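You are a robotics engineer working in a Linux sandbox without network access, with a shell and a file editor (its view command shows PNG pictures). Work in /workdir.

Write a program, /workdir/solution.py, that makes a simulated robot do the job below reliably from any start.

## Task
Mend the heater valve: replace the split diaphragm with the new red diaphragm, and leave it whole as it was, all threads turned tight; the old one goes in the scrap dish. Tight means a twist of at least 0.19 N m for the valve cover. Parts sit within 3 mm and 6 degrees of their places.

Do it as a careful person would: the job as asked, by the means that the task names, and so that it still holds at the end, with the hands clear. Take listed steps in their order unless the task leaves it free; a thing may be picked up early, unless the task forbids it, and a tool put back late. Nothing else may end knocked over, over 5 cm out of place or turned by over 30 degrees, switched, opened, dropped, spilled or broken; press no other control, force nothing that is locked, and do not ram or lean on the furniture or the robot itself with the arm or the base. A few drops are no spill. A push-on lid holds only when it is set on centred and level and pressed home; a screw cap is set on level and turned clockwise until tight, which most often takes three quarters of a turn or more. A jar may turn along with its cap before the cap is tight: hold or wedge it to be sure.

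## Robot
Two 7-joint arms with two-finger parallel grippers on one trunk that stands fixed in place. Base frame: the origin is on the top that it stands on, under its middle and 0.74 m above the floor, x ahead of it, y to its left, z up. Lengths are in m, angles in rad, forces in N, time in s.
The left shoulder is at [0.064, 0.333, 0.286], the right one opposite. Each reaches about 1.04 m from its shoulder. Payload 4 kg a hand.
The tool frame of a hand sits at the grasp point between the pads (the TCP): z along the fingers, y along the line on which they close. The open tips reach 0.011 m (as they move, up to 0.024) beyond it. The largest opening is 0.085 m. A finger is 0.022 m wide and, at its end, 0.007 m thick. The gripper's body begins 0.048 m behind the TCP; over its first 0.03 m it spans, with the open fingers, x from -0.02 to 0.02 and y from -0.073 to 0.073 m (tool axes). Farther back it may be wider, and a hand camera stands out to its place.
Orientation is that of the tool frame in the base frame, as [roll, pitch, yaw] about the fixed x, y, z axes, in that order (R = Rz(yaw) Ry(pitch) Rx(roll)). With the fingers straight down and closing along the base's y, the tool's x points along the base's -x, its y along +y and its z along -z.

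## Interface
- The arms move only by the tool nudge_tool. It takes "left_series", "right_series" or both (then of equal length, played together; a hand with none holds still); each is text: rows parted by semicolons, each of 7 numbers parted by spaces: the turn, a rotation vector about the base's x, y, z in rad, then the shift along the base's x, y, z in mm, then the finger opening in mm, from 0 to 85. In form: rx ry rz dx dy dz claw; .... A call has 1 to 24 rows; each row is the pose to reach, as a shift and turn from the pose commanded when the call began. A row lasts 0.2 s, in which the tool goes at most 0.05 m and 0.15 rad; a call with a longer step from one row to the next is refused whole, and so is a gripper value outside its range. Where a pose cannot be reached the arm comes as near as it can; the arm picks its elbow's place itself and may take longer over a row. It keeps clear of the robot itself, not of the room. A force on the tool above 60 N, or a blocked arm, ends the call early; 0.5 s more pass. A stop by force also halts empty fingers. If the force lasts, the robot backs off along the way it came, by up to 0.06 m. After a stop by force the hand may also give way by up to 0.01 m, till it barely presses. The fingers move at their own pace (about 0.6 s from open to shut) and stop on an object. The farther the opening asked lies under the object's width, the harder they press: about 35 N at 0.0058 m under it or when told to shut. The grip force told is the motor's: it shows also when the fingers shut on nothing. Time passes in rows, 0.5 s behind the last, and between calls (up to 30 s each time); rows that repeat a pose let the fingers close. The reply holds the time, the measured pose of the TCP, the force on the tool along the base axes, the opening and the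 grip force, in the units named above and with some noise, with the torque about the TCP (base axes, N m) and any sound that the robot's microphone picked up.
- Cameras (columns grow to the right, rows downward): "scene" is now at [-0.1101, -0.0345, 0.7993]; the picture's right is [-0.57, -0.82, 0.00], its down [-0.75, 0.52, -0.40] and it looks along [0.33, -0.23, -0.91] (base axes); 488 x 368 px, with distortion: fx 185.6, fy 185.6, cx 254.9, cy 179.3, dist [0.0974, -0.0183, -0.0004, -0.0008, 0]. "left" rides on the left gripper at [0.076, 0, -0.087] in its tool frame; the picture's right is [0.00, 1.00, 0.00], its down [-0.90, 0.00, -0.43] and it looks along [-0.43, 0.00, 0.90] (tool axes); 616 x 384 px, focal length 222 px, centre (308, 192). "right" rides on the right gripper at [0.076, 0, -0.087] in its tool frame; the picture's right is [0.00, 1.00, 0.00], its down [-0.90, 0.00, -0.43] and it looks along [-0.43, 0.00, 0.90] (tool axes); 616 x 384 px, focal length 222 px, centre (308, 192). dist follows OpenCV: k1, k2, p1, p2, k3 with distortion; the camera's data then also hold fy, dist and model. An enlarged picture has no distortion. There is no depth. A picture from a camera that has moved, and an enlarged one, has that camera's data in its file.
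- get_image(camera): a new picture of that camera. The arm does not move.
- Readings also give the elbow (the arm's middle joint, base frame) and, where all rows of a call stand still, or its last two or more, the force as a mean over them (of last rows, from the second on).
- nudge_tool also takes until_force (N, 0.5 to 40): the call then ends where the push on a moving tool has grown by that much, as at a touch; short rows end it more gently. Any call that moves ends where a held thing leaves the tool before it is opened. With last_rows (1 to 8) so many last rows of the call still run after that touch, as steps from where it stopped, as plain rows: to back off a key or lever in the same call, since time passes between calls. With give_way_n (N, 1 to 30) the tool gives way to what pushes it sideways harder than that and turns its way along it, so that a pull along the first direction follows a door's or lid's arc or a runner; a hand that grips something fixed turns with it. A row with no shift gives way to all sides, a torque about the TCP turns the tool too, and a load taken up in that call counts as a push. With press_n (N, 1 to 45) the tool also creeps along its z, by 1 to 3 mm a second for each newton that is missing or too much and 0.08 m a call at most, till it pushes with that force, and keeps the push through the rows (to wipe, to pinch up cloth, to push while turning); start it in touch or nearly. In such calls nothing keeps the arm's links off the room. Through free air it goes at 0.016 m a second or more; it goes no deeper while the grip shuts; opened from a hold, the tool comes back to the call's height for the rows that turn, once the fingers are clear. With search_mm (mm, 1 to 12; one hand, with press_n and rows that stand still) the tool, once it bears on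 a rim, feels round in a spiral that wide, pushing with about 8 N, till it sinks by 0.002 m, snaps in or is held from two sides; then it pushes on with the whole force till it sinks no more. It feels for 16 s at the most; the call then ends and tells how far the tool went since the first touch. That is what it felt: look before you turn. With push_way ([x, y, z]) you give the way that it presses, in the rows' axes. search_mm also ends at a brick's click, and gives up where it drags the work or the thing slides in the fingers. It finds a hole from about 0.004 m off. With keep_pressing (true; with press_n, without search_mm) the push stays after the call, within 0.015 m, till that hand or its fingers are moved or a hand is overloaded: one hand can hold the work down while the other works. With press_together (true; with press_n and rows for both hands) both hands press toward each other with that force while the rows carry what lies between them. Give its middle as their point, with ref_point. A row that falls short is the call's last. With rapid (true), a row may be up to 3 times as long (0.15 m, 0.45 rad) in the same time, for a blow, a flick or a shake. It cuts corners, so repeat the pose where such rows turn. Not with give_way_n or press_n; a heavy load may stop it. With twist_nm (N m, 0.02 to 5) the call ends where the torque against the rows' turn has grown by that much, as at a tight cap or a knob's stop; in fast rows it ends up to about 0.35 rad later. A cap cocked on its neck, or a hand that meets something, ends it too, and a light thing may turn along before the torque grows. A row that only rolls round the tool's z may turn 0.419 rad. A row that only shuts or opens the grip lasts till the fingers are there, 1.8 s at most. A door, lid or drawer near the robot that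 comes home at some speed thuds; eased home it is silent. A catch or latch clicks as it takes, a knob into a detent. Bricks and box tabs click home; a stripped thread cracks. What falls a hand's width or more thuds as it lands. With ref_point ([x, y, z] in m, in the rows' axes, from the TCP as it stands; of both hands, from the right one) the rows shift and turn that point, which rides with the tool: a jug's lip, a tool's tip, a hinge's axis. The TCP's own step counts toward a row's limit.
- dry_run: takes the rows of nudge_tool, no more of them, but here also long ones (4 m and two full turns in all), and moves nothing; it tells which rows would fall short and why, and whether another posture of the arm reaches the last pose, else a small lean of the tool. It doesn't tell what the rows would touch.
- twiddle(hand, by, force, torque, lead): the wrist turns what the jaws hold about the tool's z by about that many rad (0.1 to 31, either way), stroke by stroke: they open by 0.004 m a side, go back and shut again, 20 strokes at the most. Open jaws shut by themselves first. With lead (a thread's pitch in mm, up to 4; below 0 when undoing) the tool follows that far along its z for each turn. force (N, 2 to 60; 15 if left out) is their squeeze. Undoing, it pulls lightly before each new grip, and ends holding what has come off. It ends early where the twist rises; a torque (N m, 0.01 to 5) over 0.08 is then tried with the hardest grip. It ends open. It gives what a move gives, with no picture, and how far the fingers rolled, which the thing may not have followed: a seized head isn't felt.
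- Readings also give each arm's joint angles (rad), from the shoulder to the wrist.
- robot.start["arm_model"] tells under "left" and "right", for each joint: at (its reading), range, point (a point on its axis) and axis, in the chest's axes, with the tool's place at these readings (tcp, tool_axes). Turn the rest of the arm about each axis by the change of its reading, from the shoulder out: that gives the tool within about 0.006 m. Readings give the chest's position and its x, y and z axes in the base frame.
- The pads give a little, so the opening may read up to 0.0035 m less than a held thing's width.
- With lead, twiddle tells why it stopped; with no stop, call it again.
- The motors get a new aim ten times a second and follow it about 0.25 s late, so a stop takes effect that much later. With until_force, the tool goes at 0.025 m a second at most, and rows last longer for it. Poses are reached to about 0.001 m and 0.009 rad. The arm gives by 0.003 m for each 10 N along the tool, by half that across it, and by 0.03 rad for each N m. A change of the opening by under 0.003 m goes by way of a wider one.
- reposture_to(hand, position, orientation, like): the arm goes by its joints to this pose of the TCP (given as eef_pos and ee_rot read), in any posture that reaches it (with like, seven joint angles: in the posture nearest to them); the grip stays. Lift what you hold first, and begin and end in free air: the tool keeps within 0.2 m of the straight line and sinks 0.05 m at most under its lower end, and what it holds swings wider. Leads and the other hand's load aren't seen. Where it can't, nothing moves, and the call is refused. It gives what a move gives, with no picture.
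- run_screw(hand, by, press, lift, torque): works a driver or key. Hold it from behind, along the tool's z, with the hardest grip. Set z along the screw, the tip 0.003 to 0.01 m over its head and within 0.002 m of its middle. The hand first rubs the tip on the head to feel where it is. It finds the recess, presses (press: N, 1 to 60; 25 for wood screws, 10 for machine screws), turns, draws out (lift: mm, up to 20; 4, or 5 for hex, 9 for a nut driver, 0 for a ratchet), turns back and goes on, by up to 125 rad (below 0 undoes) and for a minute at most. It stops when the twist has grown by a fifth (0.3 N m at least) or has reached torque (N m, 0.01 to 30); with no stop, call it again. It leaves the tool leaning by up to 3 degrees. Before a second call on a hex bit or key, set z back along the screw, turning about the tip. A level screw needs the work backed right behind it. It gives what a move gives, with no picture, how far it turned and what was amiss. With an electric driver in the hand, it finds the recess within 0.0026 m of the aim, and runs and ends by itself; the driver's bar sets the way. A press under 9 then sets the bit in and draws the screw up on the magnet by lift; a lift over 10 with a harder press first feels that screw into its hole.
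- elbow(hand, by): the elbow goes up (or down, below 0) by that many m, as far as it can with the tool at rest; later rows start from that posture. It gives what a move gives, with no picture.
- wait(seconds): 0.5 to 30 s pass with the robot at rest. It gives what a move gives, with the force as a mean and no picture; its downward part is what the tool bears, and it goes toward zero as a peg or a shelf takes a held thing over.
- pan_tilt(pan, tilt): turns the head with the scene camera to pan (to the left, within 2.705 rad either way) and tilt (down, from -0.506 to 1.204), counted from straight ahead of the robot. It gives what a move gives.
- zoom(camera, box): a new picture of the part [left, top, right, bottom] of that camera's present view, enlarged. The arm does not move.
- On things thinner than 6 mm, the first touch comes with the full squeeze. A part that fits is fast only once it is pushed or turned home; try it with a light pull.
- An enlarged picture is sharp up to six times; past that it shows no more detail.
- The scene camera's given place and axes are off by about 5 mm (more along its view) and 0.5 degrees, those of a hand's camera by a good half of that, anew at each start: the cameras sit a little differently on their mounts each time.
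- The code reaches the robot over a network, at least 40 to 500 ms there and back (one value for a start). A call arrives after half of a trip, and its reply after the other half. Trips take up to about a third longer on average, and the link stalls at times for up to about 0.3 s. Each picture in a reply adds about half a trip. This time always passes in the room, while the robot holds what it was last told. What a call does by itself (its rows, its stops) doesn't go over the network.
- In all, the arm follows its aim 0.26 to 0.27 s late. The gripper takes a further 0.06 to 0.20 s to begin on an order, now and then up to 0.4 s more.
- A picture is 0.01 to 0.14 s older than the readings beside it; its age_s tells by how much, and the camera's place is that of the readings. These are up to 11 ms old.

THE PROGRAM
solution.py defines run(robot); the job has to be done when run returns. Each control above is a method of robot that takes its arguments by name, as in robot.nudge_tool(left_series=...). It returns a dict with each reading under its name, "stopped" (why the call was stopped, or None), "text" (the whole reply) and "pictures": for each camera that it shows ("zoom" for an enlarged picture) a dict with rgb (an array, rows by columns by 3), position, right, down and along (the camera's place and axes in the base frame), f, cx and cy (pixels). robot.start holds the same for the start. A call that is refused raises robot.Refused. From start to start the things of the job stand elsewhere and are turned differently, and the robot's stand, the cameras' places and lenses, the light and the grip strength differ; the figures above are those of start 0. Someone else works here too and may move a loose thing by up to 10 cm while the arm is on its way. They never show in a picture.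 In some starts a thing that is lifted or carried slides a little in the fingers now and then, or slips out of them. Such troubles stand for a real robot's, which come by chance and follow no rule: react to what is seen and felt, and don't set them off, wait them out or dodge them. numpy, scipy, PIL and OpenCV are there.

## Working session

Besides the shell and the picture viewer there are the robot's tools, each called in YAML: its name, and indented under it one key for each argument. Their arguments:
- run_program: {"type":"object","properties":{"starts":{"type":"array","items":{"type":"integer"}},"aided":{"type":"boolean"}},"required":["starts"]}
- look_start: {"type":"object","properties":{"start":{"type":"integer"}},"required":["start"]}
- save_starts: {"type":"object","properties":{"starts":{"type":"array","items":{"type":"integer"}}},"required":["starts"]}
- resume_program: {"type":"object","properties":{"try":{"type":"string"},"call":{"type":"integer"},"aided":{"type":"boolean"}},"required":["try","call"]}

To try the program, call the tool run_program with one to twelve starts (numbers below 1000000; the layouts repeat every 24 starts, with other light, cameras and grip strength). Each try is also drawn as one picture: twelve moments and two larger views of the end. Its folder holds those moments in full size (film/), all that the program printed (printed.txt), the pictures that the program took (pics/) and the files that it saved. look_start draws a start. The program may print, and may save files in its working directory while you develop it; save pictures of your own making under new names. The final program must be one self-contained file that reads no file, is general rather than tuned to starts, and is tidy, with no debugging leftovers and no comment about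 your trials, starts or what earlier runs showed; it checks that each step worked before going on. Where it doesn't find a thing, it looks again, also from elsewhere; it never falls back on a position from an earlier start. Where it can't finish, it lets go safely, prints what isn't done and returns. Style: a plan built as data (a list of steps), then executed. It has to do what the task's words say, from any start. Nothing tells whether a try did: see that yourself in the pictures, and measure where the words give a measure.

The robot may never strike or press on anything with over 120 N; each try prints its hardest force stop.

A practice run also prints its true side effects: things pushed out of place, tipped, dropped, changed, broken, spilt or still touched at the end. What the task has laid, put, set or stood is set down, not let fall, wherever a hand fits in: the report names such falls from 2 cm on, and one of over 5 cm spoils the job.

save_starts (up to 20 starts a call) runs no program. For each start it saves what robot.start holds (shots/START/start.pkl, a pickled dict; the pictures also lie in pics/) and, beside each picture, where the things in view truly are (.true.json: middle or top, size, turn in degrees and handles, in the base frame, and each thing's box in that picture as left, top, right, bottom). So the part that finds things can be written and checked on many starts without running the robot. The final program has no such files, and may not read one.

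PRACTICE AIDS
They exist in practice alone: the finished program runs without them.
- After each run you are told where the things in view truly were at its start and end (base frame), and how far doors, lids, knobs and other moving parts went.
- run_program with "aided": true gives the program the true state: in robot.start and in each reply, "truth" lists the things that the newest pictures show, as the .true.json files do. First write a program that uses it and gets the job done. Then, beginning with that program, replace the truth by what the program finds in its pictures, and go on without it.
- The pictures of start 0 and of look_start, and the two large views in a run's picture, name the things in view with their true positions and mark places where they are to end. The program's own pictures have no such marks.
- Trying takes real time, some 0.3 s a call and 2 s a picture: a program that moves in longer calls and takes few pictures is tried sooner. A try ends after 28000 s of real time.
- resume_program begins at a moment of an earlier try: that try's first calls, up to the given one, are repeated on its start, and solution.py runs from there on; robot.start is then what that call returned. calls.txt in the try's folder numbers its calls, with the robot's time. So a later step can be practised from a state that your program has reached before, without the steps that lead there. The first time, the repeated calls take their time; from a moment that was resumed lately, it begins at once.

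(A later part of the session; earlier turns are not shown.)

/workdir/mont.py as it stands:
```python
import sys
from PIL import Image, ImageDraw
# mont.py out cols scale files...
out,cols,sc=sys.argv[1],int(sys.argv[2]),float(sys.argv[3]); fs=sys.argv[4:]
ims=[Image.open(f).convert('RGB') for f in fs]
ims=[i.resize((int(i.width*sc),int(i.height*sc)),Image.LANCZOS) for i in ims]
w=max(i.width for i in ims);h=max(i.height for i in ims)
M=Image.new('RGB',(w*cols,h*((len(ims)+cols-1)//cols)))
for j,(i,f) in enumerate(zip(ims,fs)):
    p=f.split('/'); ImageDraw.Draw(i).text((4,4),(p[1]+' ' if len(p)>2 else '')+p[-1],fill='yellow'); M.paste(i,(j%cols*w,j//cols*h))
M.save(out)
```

View /tmp/m.png

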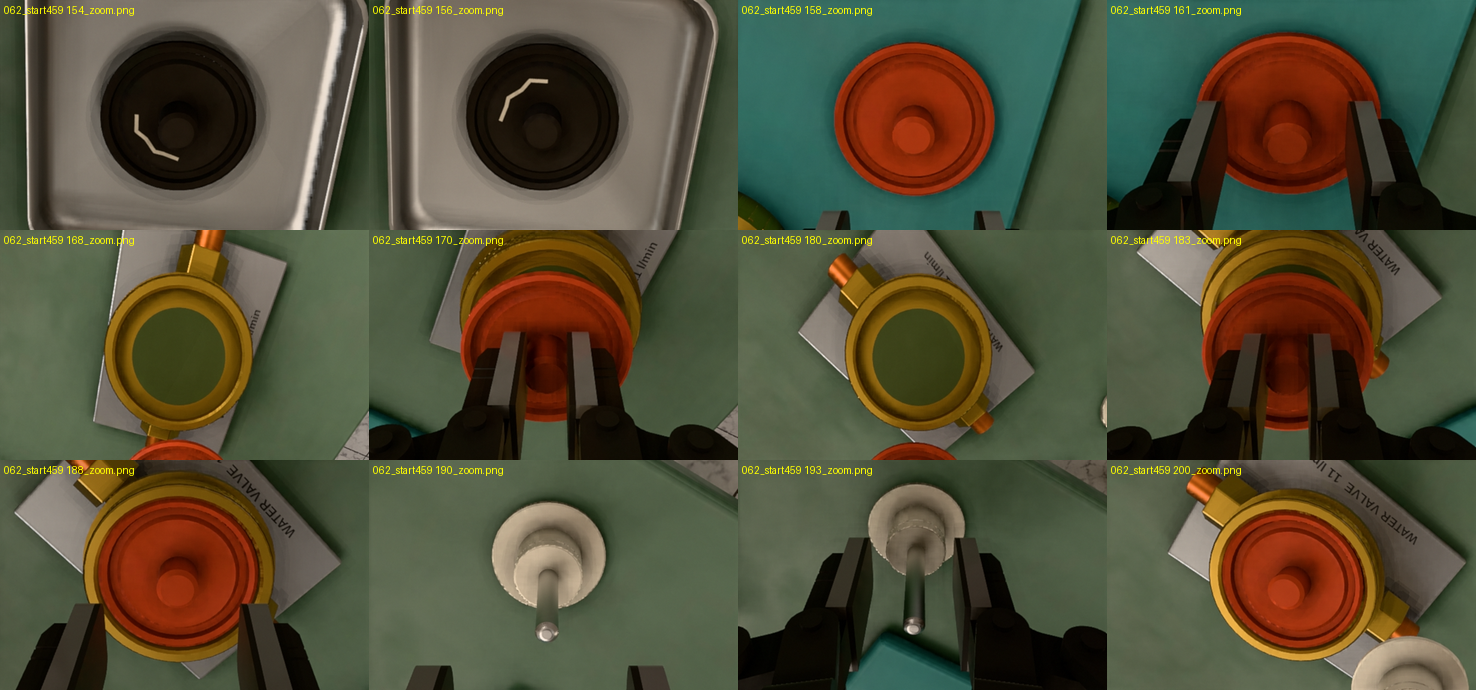

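run_program:
  starts: [867000,146785,915914,398739,599332,551189,105798,735199,971528,548169,225250,157139]

```text
start 867000: the program ran to its end; ended at 608 s after 268 calls; force stops 0; side effects: none; picture: runs/063_start867000/film.png
truly, at the start (base frame, m): heater valve middle [0.231, -0.298, 0.028], turned 57.0 degrees; red diaphragm middle [0.108, -0.552, 0.017], turned 81.0 degrees; push pin middle [0.231, -0.298, 0.081], turned 57.0 degrees; valve cover middle [0.231, -0.298, 0.072], turned 57.0 degrees; scrap top [0.125, -0.09, 0.004], turned 90.0 degrees; scrap dish middle [0.125, -0.09, 0.01], turned 90.0 degrees
truly, at the end (base frame, m): heater valve middle [0.232, -0.299, 0.028], turned 59.0 degrees; red diaphragm middle [0.232, -0.299, 0.059], turned 172.0 degrees; push pin middle [0.232, -0.299, 0.081], turned 54.0 degrees; valve cover middle [0.232, -0.299, 0.072], turned 68.0 degrees; split diaphragm middle [0.127, -0.09, 0.013], turned 83.0 degrees; scrap top [0.125, -0.09, 0.004], turned 90.0 degrees; scrap dish middle [0.125, -0.09, 0.01], turned 90.0 degrees; heater valve leaflet middle [-0.117, -0.359, 0.133], turned 91.0 degrees
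The valve is mended.

start 146785: the program ran to its end; ended at 566 s after 281 calls; force stops 0; side effects: none; picture: runs/063_start146785/film.png
truly, at the start (base frame, m): heater valve middle [0.354, -0.272, 0.028], turned -43.0 degrees; red diaphragm middle [0.159, -0.088, 0.017], turned -103.0 degrees; push pin middle [0.354, -0.272, 0.081], turned -43.0 degrees; valve cover middle [0.354, -0.272, 0.072], turned -43.0 degrees; scrap top [0.412, -0.454, 0.004], turned -37.0 degrees; scrap dish middle [0.412, -0.454, 0.01], turned -37.0 degrees; heater valve leaflet middle [0.487, -0.122, 0.133], turned -47.0 degrees
truly, at the end (base frame, m): heater valve middle [0.348, -0.272, 0.028], turned -43.0 degrees; red diaphragm middle [0.348, -0.271, 0.059], turned -155.0 degrees; push pin middle [0.347, -0.271, 0.081], turned -55.0 degrees; valve cover middle [0.348, -0.272, 0.072], turned -33.0 degrees; split diaphragm middle [0.41, -0.453, 0.013], turned -60.0 degrees; scrap top [0.412, -0.454, 0.004], turned -37.0 degrees; scrap dish middle [0.412, -0.454, 0.01], turned -37.0 degrees; heater valve leaflet middle [0.487, -0.122, 0.133], turned -47.0 degrees
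set the cover on: the valve cover does not go in
The valve is mended.

start 915914: the program ran to its end; ended at 580 s after 259 calls; force stops 0; side effects: none; picture: runs/063_start915914/film.png
truly, at the start (base frame, m): heater valve middle [0.263, -0.206, 0.028], turned -38.0 degrees; red diaphragm middle [0.077, -0.153, 0.017], turned -125.0 degrees; push pin middle [0.263, -0.206, 0.081], turned -38.0 degrees; valve cover middle [0.263, -0.206, 0.072], turned -38.0 degrees; scrap top [0.462, -0.15, 0.004], turned -3.0 degrees; heater valve leaflet middle [0.338, 0.103, 0.133], turned -7.0 degrees; scrap dish middle [0.462, -0.15, 0.01], turned -3.0 degrees
truly, at the end (base frame, m): heater valve middle [0.266, -0.205, 0.028], turned -39.0 degrees; red diaphragm middle [0.266, -0.206, 0.059], turned -160.0 degrees; push pin middle [0.266, -0.206, 0.081], turned -31.0 degrees; valve cover middle [0.266, -0.205, 0.072], turned 7.0 degrees; split diaphragm middle [0.462, -0.15, 0.013], turned -38.0 degrees; scrap top [0.462, -0.15, 0.004], turned -3.0 degrees; scrap dish middle [0.462, -0.15, 0.01], turned -3.0 degrees; heater valve leaflet middle [0.338, 0.103, 0.133], turned -7.0 degrees
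The valve is mended.

start 398739: the program ran to its end; ended at 516 s after 270 calls; force stops 0; side effects: none; picture: runs/063_start398739/film.png
truly, at the start (base frame, m): heater valve middle [0.459, -0.014, 0.028], turned 96.0 degrees; red diaphragm middle [0.45, -0.198, 0.017], turned -121.0 degrees; push pin middle [0.459, -0.014, 0.081], turned 96.0 degrees; valve cover middle [0.459, -0.014, 0.072], turned 96.0 degrees; scrap top [0.438, 0.169, 0.004], turned 85.0 degrees; scrap dish middle [0.438, 0.169, 0.01], turned 85.0 degrees; repair mat middle [0.405, -0.237, 0.004], turned 87.0 degrees; heater valve leaflet middle [0.179, -0.01, 0.133], turned 92.0 degrees
truly, at the end (base frame, m): heater valve middle [0.461, -0.013, 0.028], turned 96.0 degrees; red diaphragm middle [0.461, -0.013, 0.059], turned -95.0 degrees; push pin middle [0.46, -0.013, 0.081], turned 99.0 degrees; valve cover middle [0.461, -0.013, 0.072], turned 150.0 degrees; split diaphragm middle [0.438, 0.172, 0.013], turned 111.0 degrees; scrap top [0.438, 0.169, 0.004], turned 85.0 degrees; scrap dish middle [0.438, 0.169, 0.01], turned 85.0 degrees; heater valve leaflet middle [0.179, -0.01, 0.133], turned 92.0 degrees
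The valve is mended.

start 599332: the program ran to its end; ended at 493 s after 245 calls; force stops 0; side effects: none; picture: runs/063_start599332/film.png
truly, at the start (base frame, m): heater valve middle [0.183, 0.26, 0.028], turned -172.0 degrees; red diaphragm middle [0.277, 0.514, 0.017], turned -70.0 degrees; valve cover middle [0.183, 0.26, 0.072], turned -172.0 degrees; scrap top [0.066, 0.116, 0.004], turned -135.0 degrees; heater valve leaflet middle [0.323, 0.081, 0.133], turned -133.0 degrees; repair mat middle [0.3, 0.501, 0.004], turned -104.0 degrees
truly, at the end (base frame, m): heater valve middle [0.183, 0.26, 0.028], turned -171.0 degrees; valve cover middle [0.183, 0.26, 0.072], turned -126.0 degrees; split diaphragm middle [0.066, 0.119, 0.013], turned -172.0 degrees; scrap top [0.066, 0.116, 0.004], turned -135.0 degrees; scrap dish middle [0.066, 0.116, 0.01], turned -135.0 degrees; heater valve leaflet middle [0.323, 0.081, 0.133], turned -133.0 degrees
The valve is mended.

start 551189: the program ran to its end; ended at 507 s after 255 calls; force stops 0; side effects: none; picture: runs/063_start551189/film.png
truly, at the start (base frame, m): heater valve middle [0.298, 0.168, 0.028], turned 154.0 degrees; red diaphragm middle [0.467, 0.214, 0.017], turned -131.0 degrees; push pin middle [0.298, 0.168, 0.081], turned 154.0 degrees; valve cover middle [0.298, 0.168, 0.072], turned 154.0 degrees; scrap top [0.13, 0.159, 0.004], turned 170.0 degrees; heater valve leaflet middle [0.364, -0.104, 0.133], turned 161.0 degrees; repair mat middle [0.548, 0.234, 0.004], turned 177.0 degrees; scrap dish middle [0.13, 0.159, 0.01], turned 170.0 degrees
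truly, at the end (base frame, m): heater valve middle [0.298, 0.167, 0.028], turned 154.0 degrees; push pin middle [0.298, 0.168, 0.081], turned 161.0 degrees; valve cover middle [0.298, 0.167, 0.072], turned -158.0 degrees; split diaphragm middle [0.131, 0.157, 0.013], turned 86.0 degrees; scrap top [0.13, 0.159, 0.004], turned 170.0 degrees; scrap dish middle [0.13, 0.159, 0.01], turned 170.0 degrees; heater valve leaflet middle [0.364, -0.104, 0.133], turned 161.0 degrees
The valve is mended.

start 105798: the program ran to its end; ended at 536 s after 260 calls; force stops 0; side effects: none; picture: runs/063_start105798/film.png
truly, at the start (base frame, m): heater valve middle [0.268, 0.286, 0.028], turned -134.0 degrees; red diaphragm middle [0.192, 0.424, 0.017], turned -80.0 degrees; push pin middle [0.268, 0.286, 0.081], turned -134.0 degrees; valve cover middle [0.268, 0.286, 0.072], turned -134.0 degrees; scrap top [0.203, 0.078, 0.004], turned -84.0 degrees; heater valve leaflet middle [0.455, 0.28, 0.133], turned -90.0 degrees; repair mat middle [0.202, 0.511, 0.004], turned -82.0 degrees; scrap dish middle [0.203, 0.078, 0.01], turned -84.0 degrees
truly, at the end (base frame, m): heater valve middle [0.269, 0.285, 0.028], turned -134.0 degrees; valve cover middle [0.269, 0.285, 0.072], turned -81.0 degrees; split diaphragm middle [0.202, 0.078, 0.013], turned 160.0 degrees; scrap top [0.203, 0.078, 0.004], turned -84.0 degrees; scrap dish middle [0.203, 0.078, 0.01], turned -84.0 degrees; heater valve leaflet middle [0.455, 0.28, 0.133], turned -90.0 degrees
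The valve is mended.

start 735199: the program ran to its end; ended at 495 s after 256 calls; force stops 0; side effects: none; picture: runs/063_start735199/film.png
truly, at the start (base frame, m): heater valve middle [0.338, -0.289, 0.028], turned -31.0 degrees; red diaphragm middle [0.251, -0.198, 0.015], turned 76.0 degrees; push pin middle [0.338, -0.289, 0.081], turned -31.0 degrees; valve cover middle [0.338, -0.289, 0.072], turned -31.0 degrees; scrap top [0.408, -0.471, 0.004], turned -42.0 degrees; heater valve leaflet middle [0.423, -0.078, 0.133], turned -51.0 degrees; scrap dish middle [0.408, -0.471, 0.01], turned -42.0 degrees
truly, at the end (base frame, m): heater valve middle [0.338, -0.288, 0.028], turned -30.0 degrees; red diaphragm middle [0.338, -0.288, 0.059], turned 52.0 degrees; valve cover middle [0.338, -0.288, 0.072], turned 26.0 degrees; split diaphragm middle [0.411, -0.474, 0.013], turned -54.0 degrees; scrap top [0.408, -0.471, 0.004], turned -42.0 degrees; scrap dish middle [0.408, -0.471, 0.01], turned -42.0 degrees; heater valve leaflet middle [0.423, -0.078, 0.133], turned -51.0 degrees
The valve is mended.

start 971528: the program ran to its end; ended at 1016 s after 678 calls; force stops 0; side effects: none; picture: runs/063_start971528/film.png
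truly, at the start (base frame, m): heater valve middle [0.279, 0.282, 0.028], turned -90.0 degrees; red diaphragm middle [0.165, 0.333, 0.009], turned 32.0 degrees; push pin middle [0.279, 0.282, 0.081], turned -90.0 degrees; valve cover middle [0.279, 0.282, 0.072], turned -90.0 degrees; scrap top [0.125, 0.087, 0.004], turned -87.0 degrees; heater valve leaflet middle [0.446, 0.207, 0.133], turned -91.0 degrees; scrap dish middle [0.125, 0.087, 0.01], turned -87.0 degrees; repair mat middle [0.188, 0.507, 0.004], turned -99.0 degrees
truly, at the end (base frame, m): heater valve middle [0.279, 0.283, 0.028], turned -90.0 degrees; red diaphragm middle [0.092, 0.368, 0.009], turned 40.0 degrees; push pin middle [0.269, 0.129, 0.028], turned -134.0 degrees; valve cover middle [0.209, 0.469, 0.035], turned 172.0 degrees; split diaphragm middle [0.126, 0.087, 0.013], turned -135.0 degrees; scrap top [0.125, 0.087, 0.004], turned -87.0 degrees; repair mat middle [0.188, 0.507, 0.004], turned -99.0 degrees
fit the red diaphragm: the red diaphragm lay too near the arm's foot
fit the red diaphragm: the red diaphragm lay too near the arm's foot
fit the red diaphragm: the red diaphragm is not to be seen
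fit the red diaphragm: the red diaphragm is not to be seen
fit the red diaphragm: the red diaphragm is not to be seen
fit the red diaphragm: the red diaphragm is not to be seen
fit the red diaphragm: the red diaphragm is not to be seen
fit the red diaphragm: the red diaphragm is not to be seen
fit the red diaphragm: the red diaphragm is not to be seen
fit the red diaphragm: the red diaphragm is not to be seen
fit the red diaphragm: the red diaphragm is not to be seen
fit the red diaphragm: the red diaphragm is not to be seen
fit the red diaphragm: the red diaphragm is not to be seen
fit the red diaphragm: the red diaphragm is not to be seen
fit the red diaphragm: the red diaphragm is not to be seen
fit the red diaphragm: the red diaphragm is not to be seen
fit the red diaphragm: the red diaphragm is not to be seen
fit the red diaphragm: the red diaphragm is not to be seen
fit the red diaphragm: the red diaphragm is not to be seen
fit the red diaphragm: the red diaphragm is not to be seen
fit the red diaphragm: the red diaphragm is not to be seen
fit the red diaphragm: the red diaphragm is not to be seen
fit the red diaphragm: the red diaphragm is not to be seen
fit the red diaphragm: the red diaphragm is not to be seen
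Not done: fit the red diaphragm; fit the push pin; set the cover on; screw the cover tight; see that the split diaphragm is still in the dish; take the hand clear

start 548169: the program ran to its end; ended at 585 s after 266 calls; force stops 0; side effects: none; picture: runs/063_start548169/film.png
truly, at the start (base frame, m): heater valve middle [0.326, -0.252, 0.028], turned 5.0 degrees; red diaphragm middle [0.153, -0.219, 0.017], turned -8.0 degrees; push pin middle [0.326, -0.252, 0.081], turned 5.0 degrees; valve cover middle [0.326, -0.252, 0.072], turned 5.0 degrees; scrap top [0.414, -0.449, 0.004], turned -45.0 degrees; heater valve leaflet middle [0.479, -0.132, 0.133], turned -46.0 degrees; scrap dish middle [0.414, -0.449, 0.01], turned -45.0 degrees; repair mat middle [0.144, -0.146, 0.004], turned -37.0 degrees
truly, at the end (base frame, m): heater valve middle [0.325, -0.254, 0.028], turned 5.0 degrees; red diaphragm middle [0.325, -0.254, 0.059], turned -29.0 degrees; push pin middle [0.325, -0.254, 0.081], turned 1.0 degrees; valve cover middle [0.325, -0.254, 0.072], turned 37.0 degrees; split diaphragm middle [0.414, -0.45, 0.013], turned -47.0 degrees; scrap top [0.414, -0.449, 0.004], turned -45.0 degrees; scrap dish middle [0.414, -0.449, 0.01], turned -45.0 degrees; heater valve leaflet middle [0.479, -0.132, 0.133], turned -46.0 degrees
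The valve is mended.

start 225250: the program ran to its end; ended at 547 s after 260 calls; force stops 0; side effects: none; picture: runs/063_start225250/film.png
truly, at the start (base frame, m): heater valve middle [0.286, 0.266, 0.028], turned -173.0 degrees; red diaphragm middle [0.247, 0.064, 0.009], turned -65.0 degrees; push pin middle [0.286, 0.266, 0.081], turned -173.0 degrees; valve cover middle [0.286, 0.266, 0.072], turned -173.0 degrees; scrap top [0.131, 0.139, 0.004], turned 171.0 degrees; heater valve leaflet middle [0.323, -0.098, 0.133], turned 177.0 degrees; repair mat middle [0.575, 0.171, 0.004], turned 151.0 degrees; scrap dish middle [0.131, 0.139, 0.01], turned 171.0 degrees
truly, at the end (base frame, m): heater valve middle [0.288, 0.265, 0.028], turned -172.0 degrees; valve cover middle [0.288, 0.265, 0.072], turned -136.0 degrees; split diaphragm middle [0.129, 0.139, 0.013], turned 105.0 degrees; scrap top [0.13, 0.139, 0.004], turned 171.0 degrees; scrap dish middle [0.13, 0.139, 0.01], turned 171.0 degrees; heater valve leaflet middle [0.323, -0.098, 0.133], turned 177.0 degrees
The valve is mended.

start 157139: the program ran to its end; ended at 540 s after 243 calls; force stops 0; side effects: none; picture: runs/063_start157139/film.png
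truly, at the start (base frame, m): heater valve middle [0.229, 0.304, 0.028], turned -88.0 degrees; red diaphragm middle [0.235, 0.481, 0.017], turned 39.0 degrees; push pin middle [0.229, 0.304, 0.081], turned -88.0 degrees; valve cover middle [0.229, 0.304, 0.072], turned -88.0 degrees; scrap top [0.13, 0.079, 0.004], turned -96.0 degrees; heater valve leaflet middle [0.43, 0.277, 0.133], turned -84.0 degrees; scrap dish middle [0.13, 0.079, 0.01], turned -96.0 degrees; repair mat middle [0.175, 0.49, 0.004], turned -90.0 degrees
truly, at the end (base frame, m): heater valve middle [0.229, 0.303, 0.028], turned -88.0 degrees; valve cover middle [0.229, 0.303, 0.072], turned -67.0 degrees; split diaphragm middle [0.135, 0.077, 0.013], turned -126.0 degrees; scrap top [0.13, 0.079, 0.004], turned -96.0 degrees; scrap dish middle [0.13, 0.079, 0.01], turned -96.0 degrees; heater valve leaflet middle [0.43, 0.277, 0.133], turned -84.0 degrees
The valve is mended.
```

```bash
cd /workdir && ls runs/063_start971528/pics/*.png | sed 's/.*\///' | awk -F_ '$1>=145 && $1<=225' | tr '\n' ' '; python mont.py /tmp/m.png 5 0.55 $(ls runs/063_start971528/pics/*.png | awk -F/ '{split($NF,a,"_"); if (a[1]>=155 && a[1]<=225) print}' | head -25)
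```

```text
148_left.png 150_zoom.png 157_left.png 158_zoom.png 161_zoom.png 163_zoom.png 177_zoom.png 178_left.png 180_left.png 182_left.png 186_zoom.png 188_zoom.png 201_zoom.png 202_left.png 205_left.png 207_left.png 209_left.png 211_left.png 213_left.png 215_left.png 222_left.png 224_left.png 
```

View /tmp/m.png

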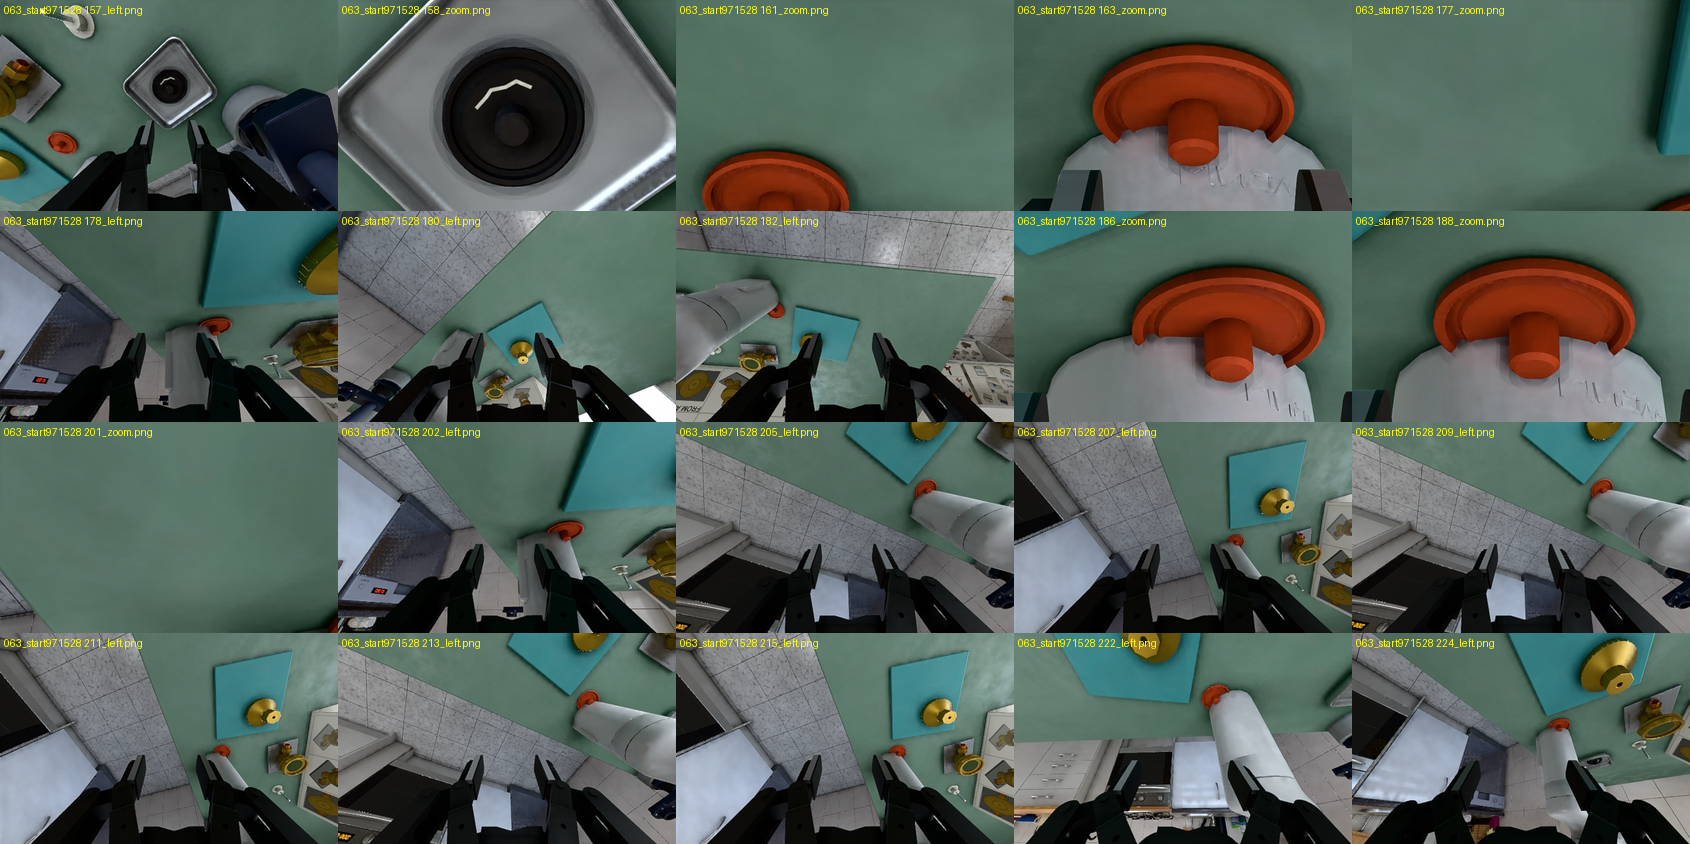

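```bash
cd /workdir; ls -d runs/05* runs/060*; cat dev/cramp.py; for r in runs/05* runs/060*; do echo "== $r"; cat $r/printed.txt | cut -c1-220 | head -8; grep -n -E "def (drag|draw|push|hook)" $r/solution.py | head; done
```

```text
runs/051_start440
runs/052_start440
runs/053_start440
runs/054_start32
runs/054_start34
runs/054_start43
runs/054_start44
runs/056_start32
runs/057_start32
runs/058_start43
runs/059_start43
runs/060_start32

# ---- practice only: set each part down close to the arm's own foot before it is fitted
def _shove(self, part):
    global LEANS
    a = self.arm; keep, LEANS = LEANS, (0.8,)
    try: self.pick_up(part)
    finally: LEANS = keep
    r = {NEW.name: 0.076, PIN.name: 0.08, COVER.name: 0.09}[part.name]
    bs = np.linspace(-1.3, 1.3, 27); places = a.over(r, bs, 0.0)
    mat = GRID[self.surface == 0.008]
    cost = [self.easiest(part, level_at(p), invert(a.in_hand), ())[1] + 0.5 * abs(b - a.bearing(self.centre)[1]) + (5 if len(mat) and np.sort(apart(mat, p))[5] < 0.042 else 0) for p, b in zip(places, bs)]
    k = int(np.argmin(cost)); log('## SHOVE', part.name, _mm(places[k]), cost[k])
    self.set_down(places[k], ())
    a.travel(a.parked(0.0))
    self.note(part, level_at(a.over(r + 0.05, bs[k], 0.0)))
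PLAN = OPENING + [('shove', _shove, NEW), FITTING[0], ('shove', _shove, PIN), FITTING[1], ('shove', _shove, COVER)] + FITTING[2:] + ENDING
== runs/051_start440
fit the red diaphragm: the fingers did not reach the red diaphragm
fit the red diaphragm: the red diaphragm could not be measured
fit the red diaphragm: the fingers did not reach the red diaphragm
1380:    def draw_out(self, part):
== runs/052_start440
1380:    def draw_out(self, part):
== runs/053_start440
1380:    def draw_out(self, part):
== runs/054_start32
fit the red diaphragm: the arm did not get there (None)
fit the red diaphragm: the arm did not get there (stopped in row 2 (left hand): the arm was blocked (arm near the robot's body); the commanded pose is now the measured one)
fit the red diaphragm: the arm did not get there (None)
fit the red diaphragm: the arm did not get there (stopped in row 2 (left hand): the arm was blocked (arm near the robot's body); the commanded pose is now the measured one)
fit the red diaphragm: the arm did not get there (None)
fit the red diaphragm: the arm did not get there (stopped in row 2 (left hand): the arm was blocked (arm near the robot's body); the commanded pose is now the measured one)
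fit the red diaphragm: the arm did not get there (None)
fit the red diaphragm: the arm did not get there (stopped in row 2 (left hand): the arm was blocked (arm near the robot's body); the commanded pose is now the measured one)
== runs/054_start34
fit the red diaphragm: the arm did not get there (None)
shove: the push pin sat askew in the fingers
shove: the push pin sat askew in the fingers
shove: the push pin is not between the fingers
shove: the push pin sat askew in the fingers
shove: the push pin sat askew in the fingers
shove: the push pin sat askew in the fingers
shove: the push pin sat askew in the fingers
== runs/054_start43
fit the red diaphragm: the arm did not get there (None)
fit the red diaphragm: the arm did not get there (stopped in row 2 (right hand): the arm was blocked (arm near the robot's body); the commanded pose is now the measured one)
fit the red diaphragm: the arm did not get there (None)
fit the red diaphragm: the arm did not get there (stopped in row 2 (right hand): the arm was blocked (arm near the robot's body); the commanded pose is now the measured one)
fit the red diaphragm: the arm did not get there (None)
fit the push pin: the fingers did not get the push pin
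fit the push pin: the push pin sat askew in the fingers
shove: the valve cover is not between the fingers
== runs/054_start44
fit the red diaphragm: the arm did not get there (None)
fit the red diaphragm: the fingers met something on the way to the red diaphragm
fit the red diaphragm: the arm did not get there (None)
fit the red diaphragm: the arm did not get there (stopped in row 2 (left hand): the arm was blocked (arm near the robot's body); the commanded pose is now the measured one)
fit the red diaphragm: the arm did not get there (None)
fit the red diaphragm: the fingers did not get the red diaphragm
fit the red diaphragm: the arm did not get there (None)
fit the red diaphragm: the arm did not get there (stopped in row 13 (left hand): the arm was blocked (arm near the robot's body); the commanded pose is now the measured one)
== runs/056_start32
fit the red diaphragm: the fingers did not get beside the red diaphragm
fit the red diaphragm: the red diaphragm lay too near the arm's foot
1436:    def push_clear(self, part):
== runs/057_start32
fit the red diaphragm: the red diaphragm lay too near the arm's foot
fit the red diaphragm: the red diaphragm lay too near the arm's foot
1436:    def pushing(self, part):
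1457:    def push_clear(self, part):
== runs/058_start43
fit the push pin: the push pin lay too near the arm's foot
fit the push pin: there is no clear way
fit the push pin: the fingers met something on the way to the fallen push pin
fit the push pin: the push pin could not be measured
1436:    def pushing(self, part):
1457:    def push_clear(self, part):
== runs/059_start43
fit the push pin: the arm did not get there (None)
fit the push pin: the push pin lay too near the arm's foot
1436:    def pushing(self, part):
1461:    def push_clear(self, part):
== runs/060_start32
fit the red diaphragm: the arm did not get there (None)
fit the red diaphragm: the red diaphragm lay too near the arm's foot
fit the red diaphragm: the red diaphragm does not go in
1436:    def pushing(self, part):
1461:    def push_clear(self, part):
```

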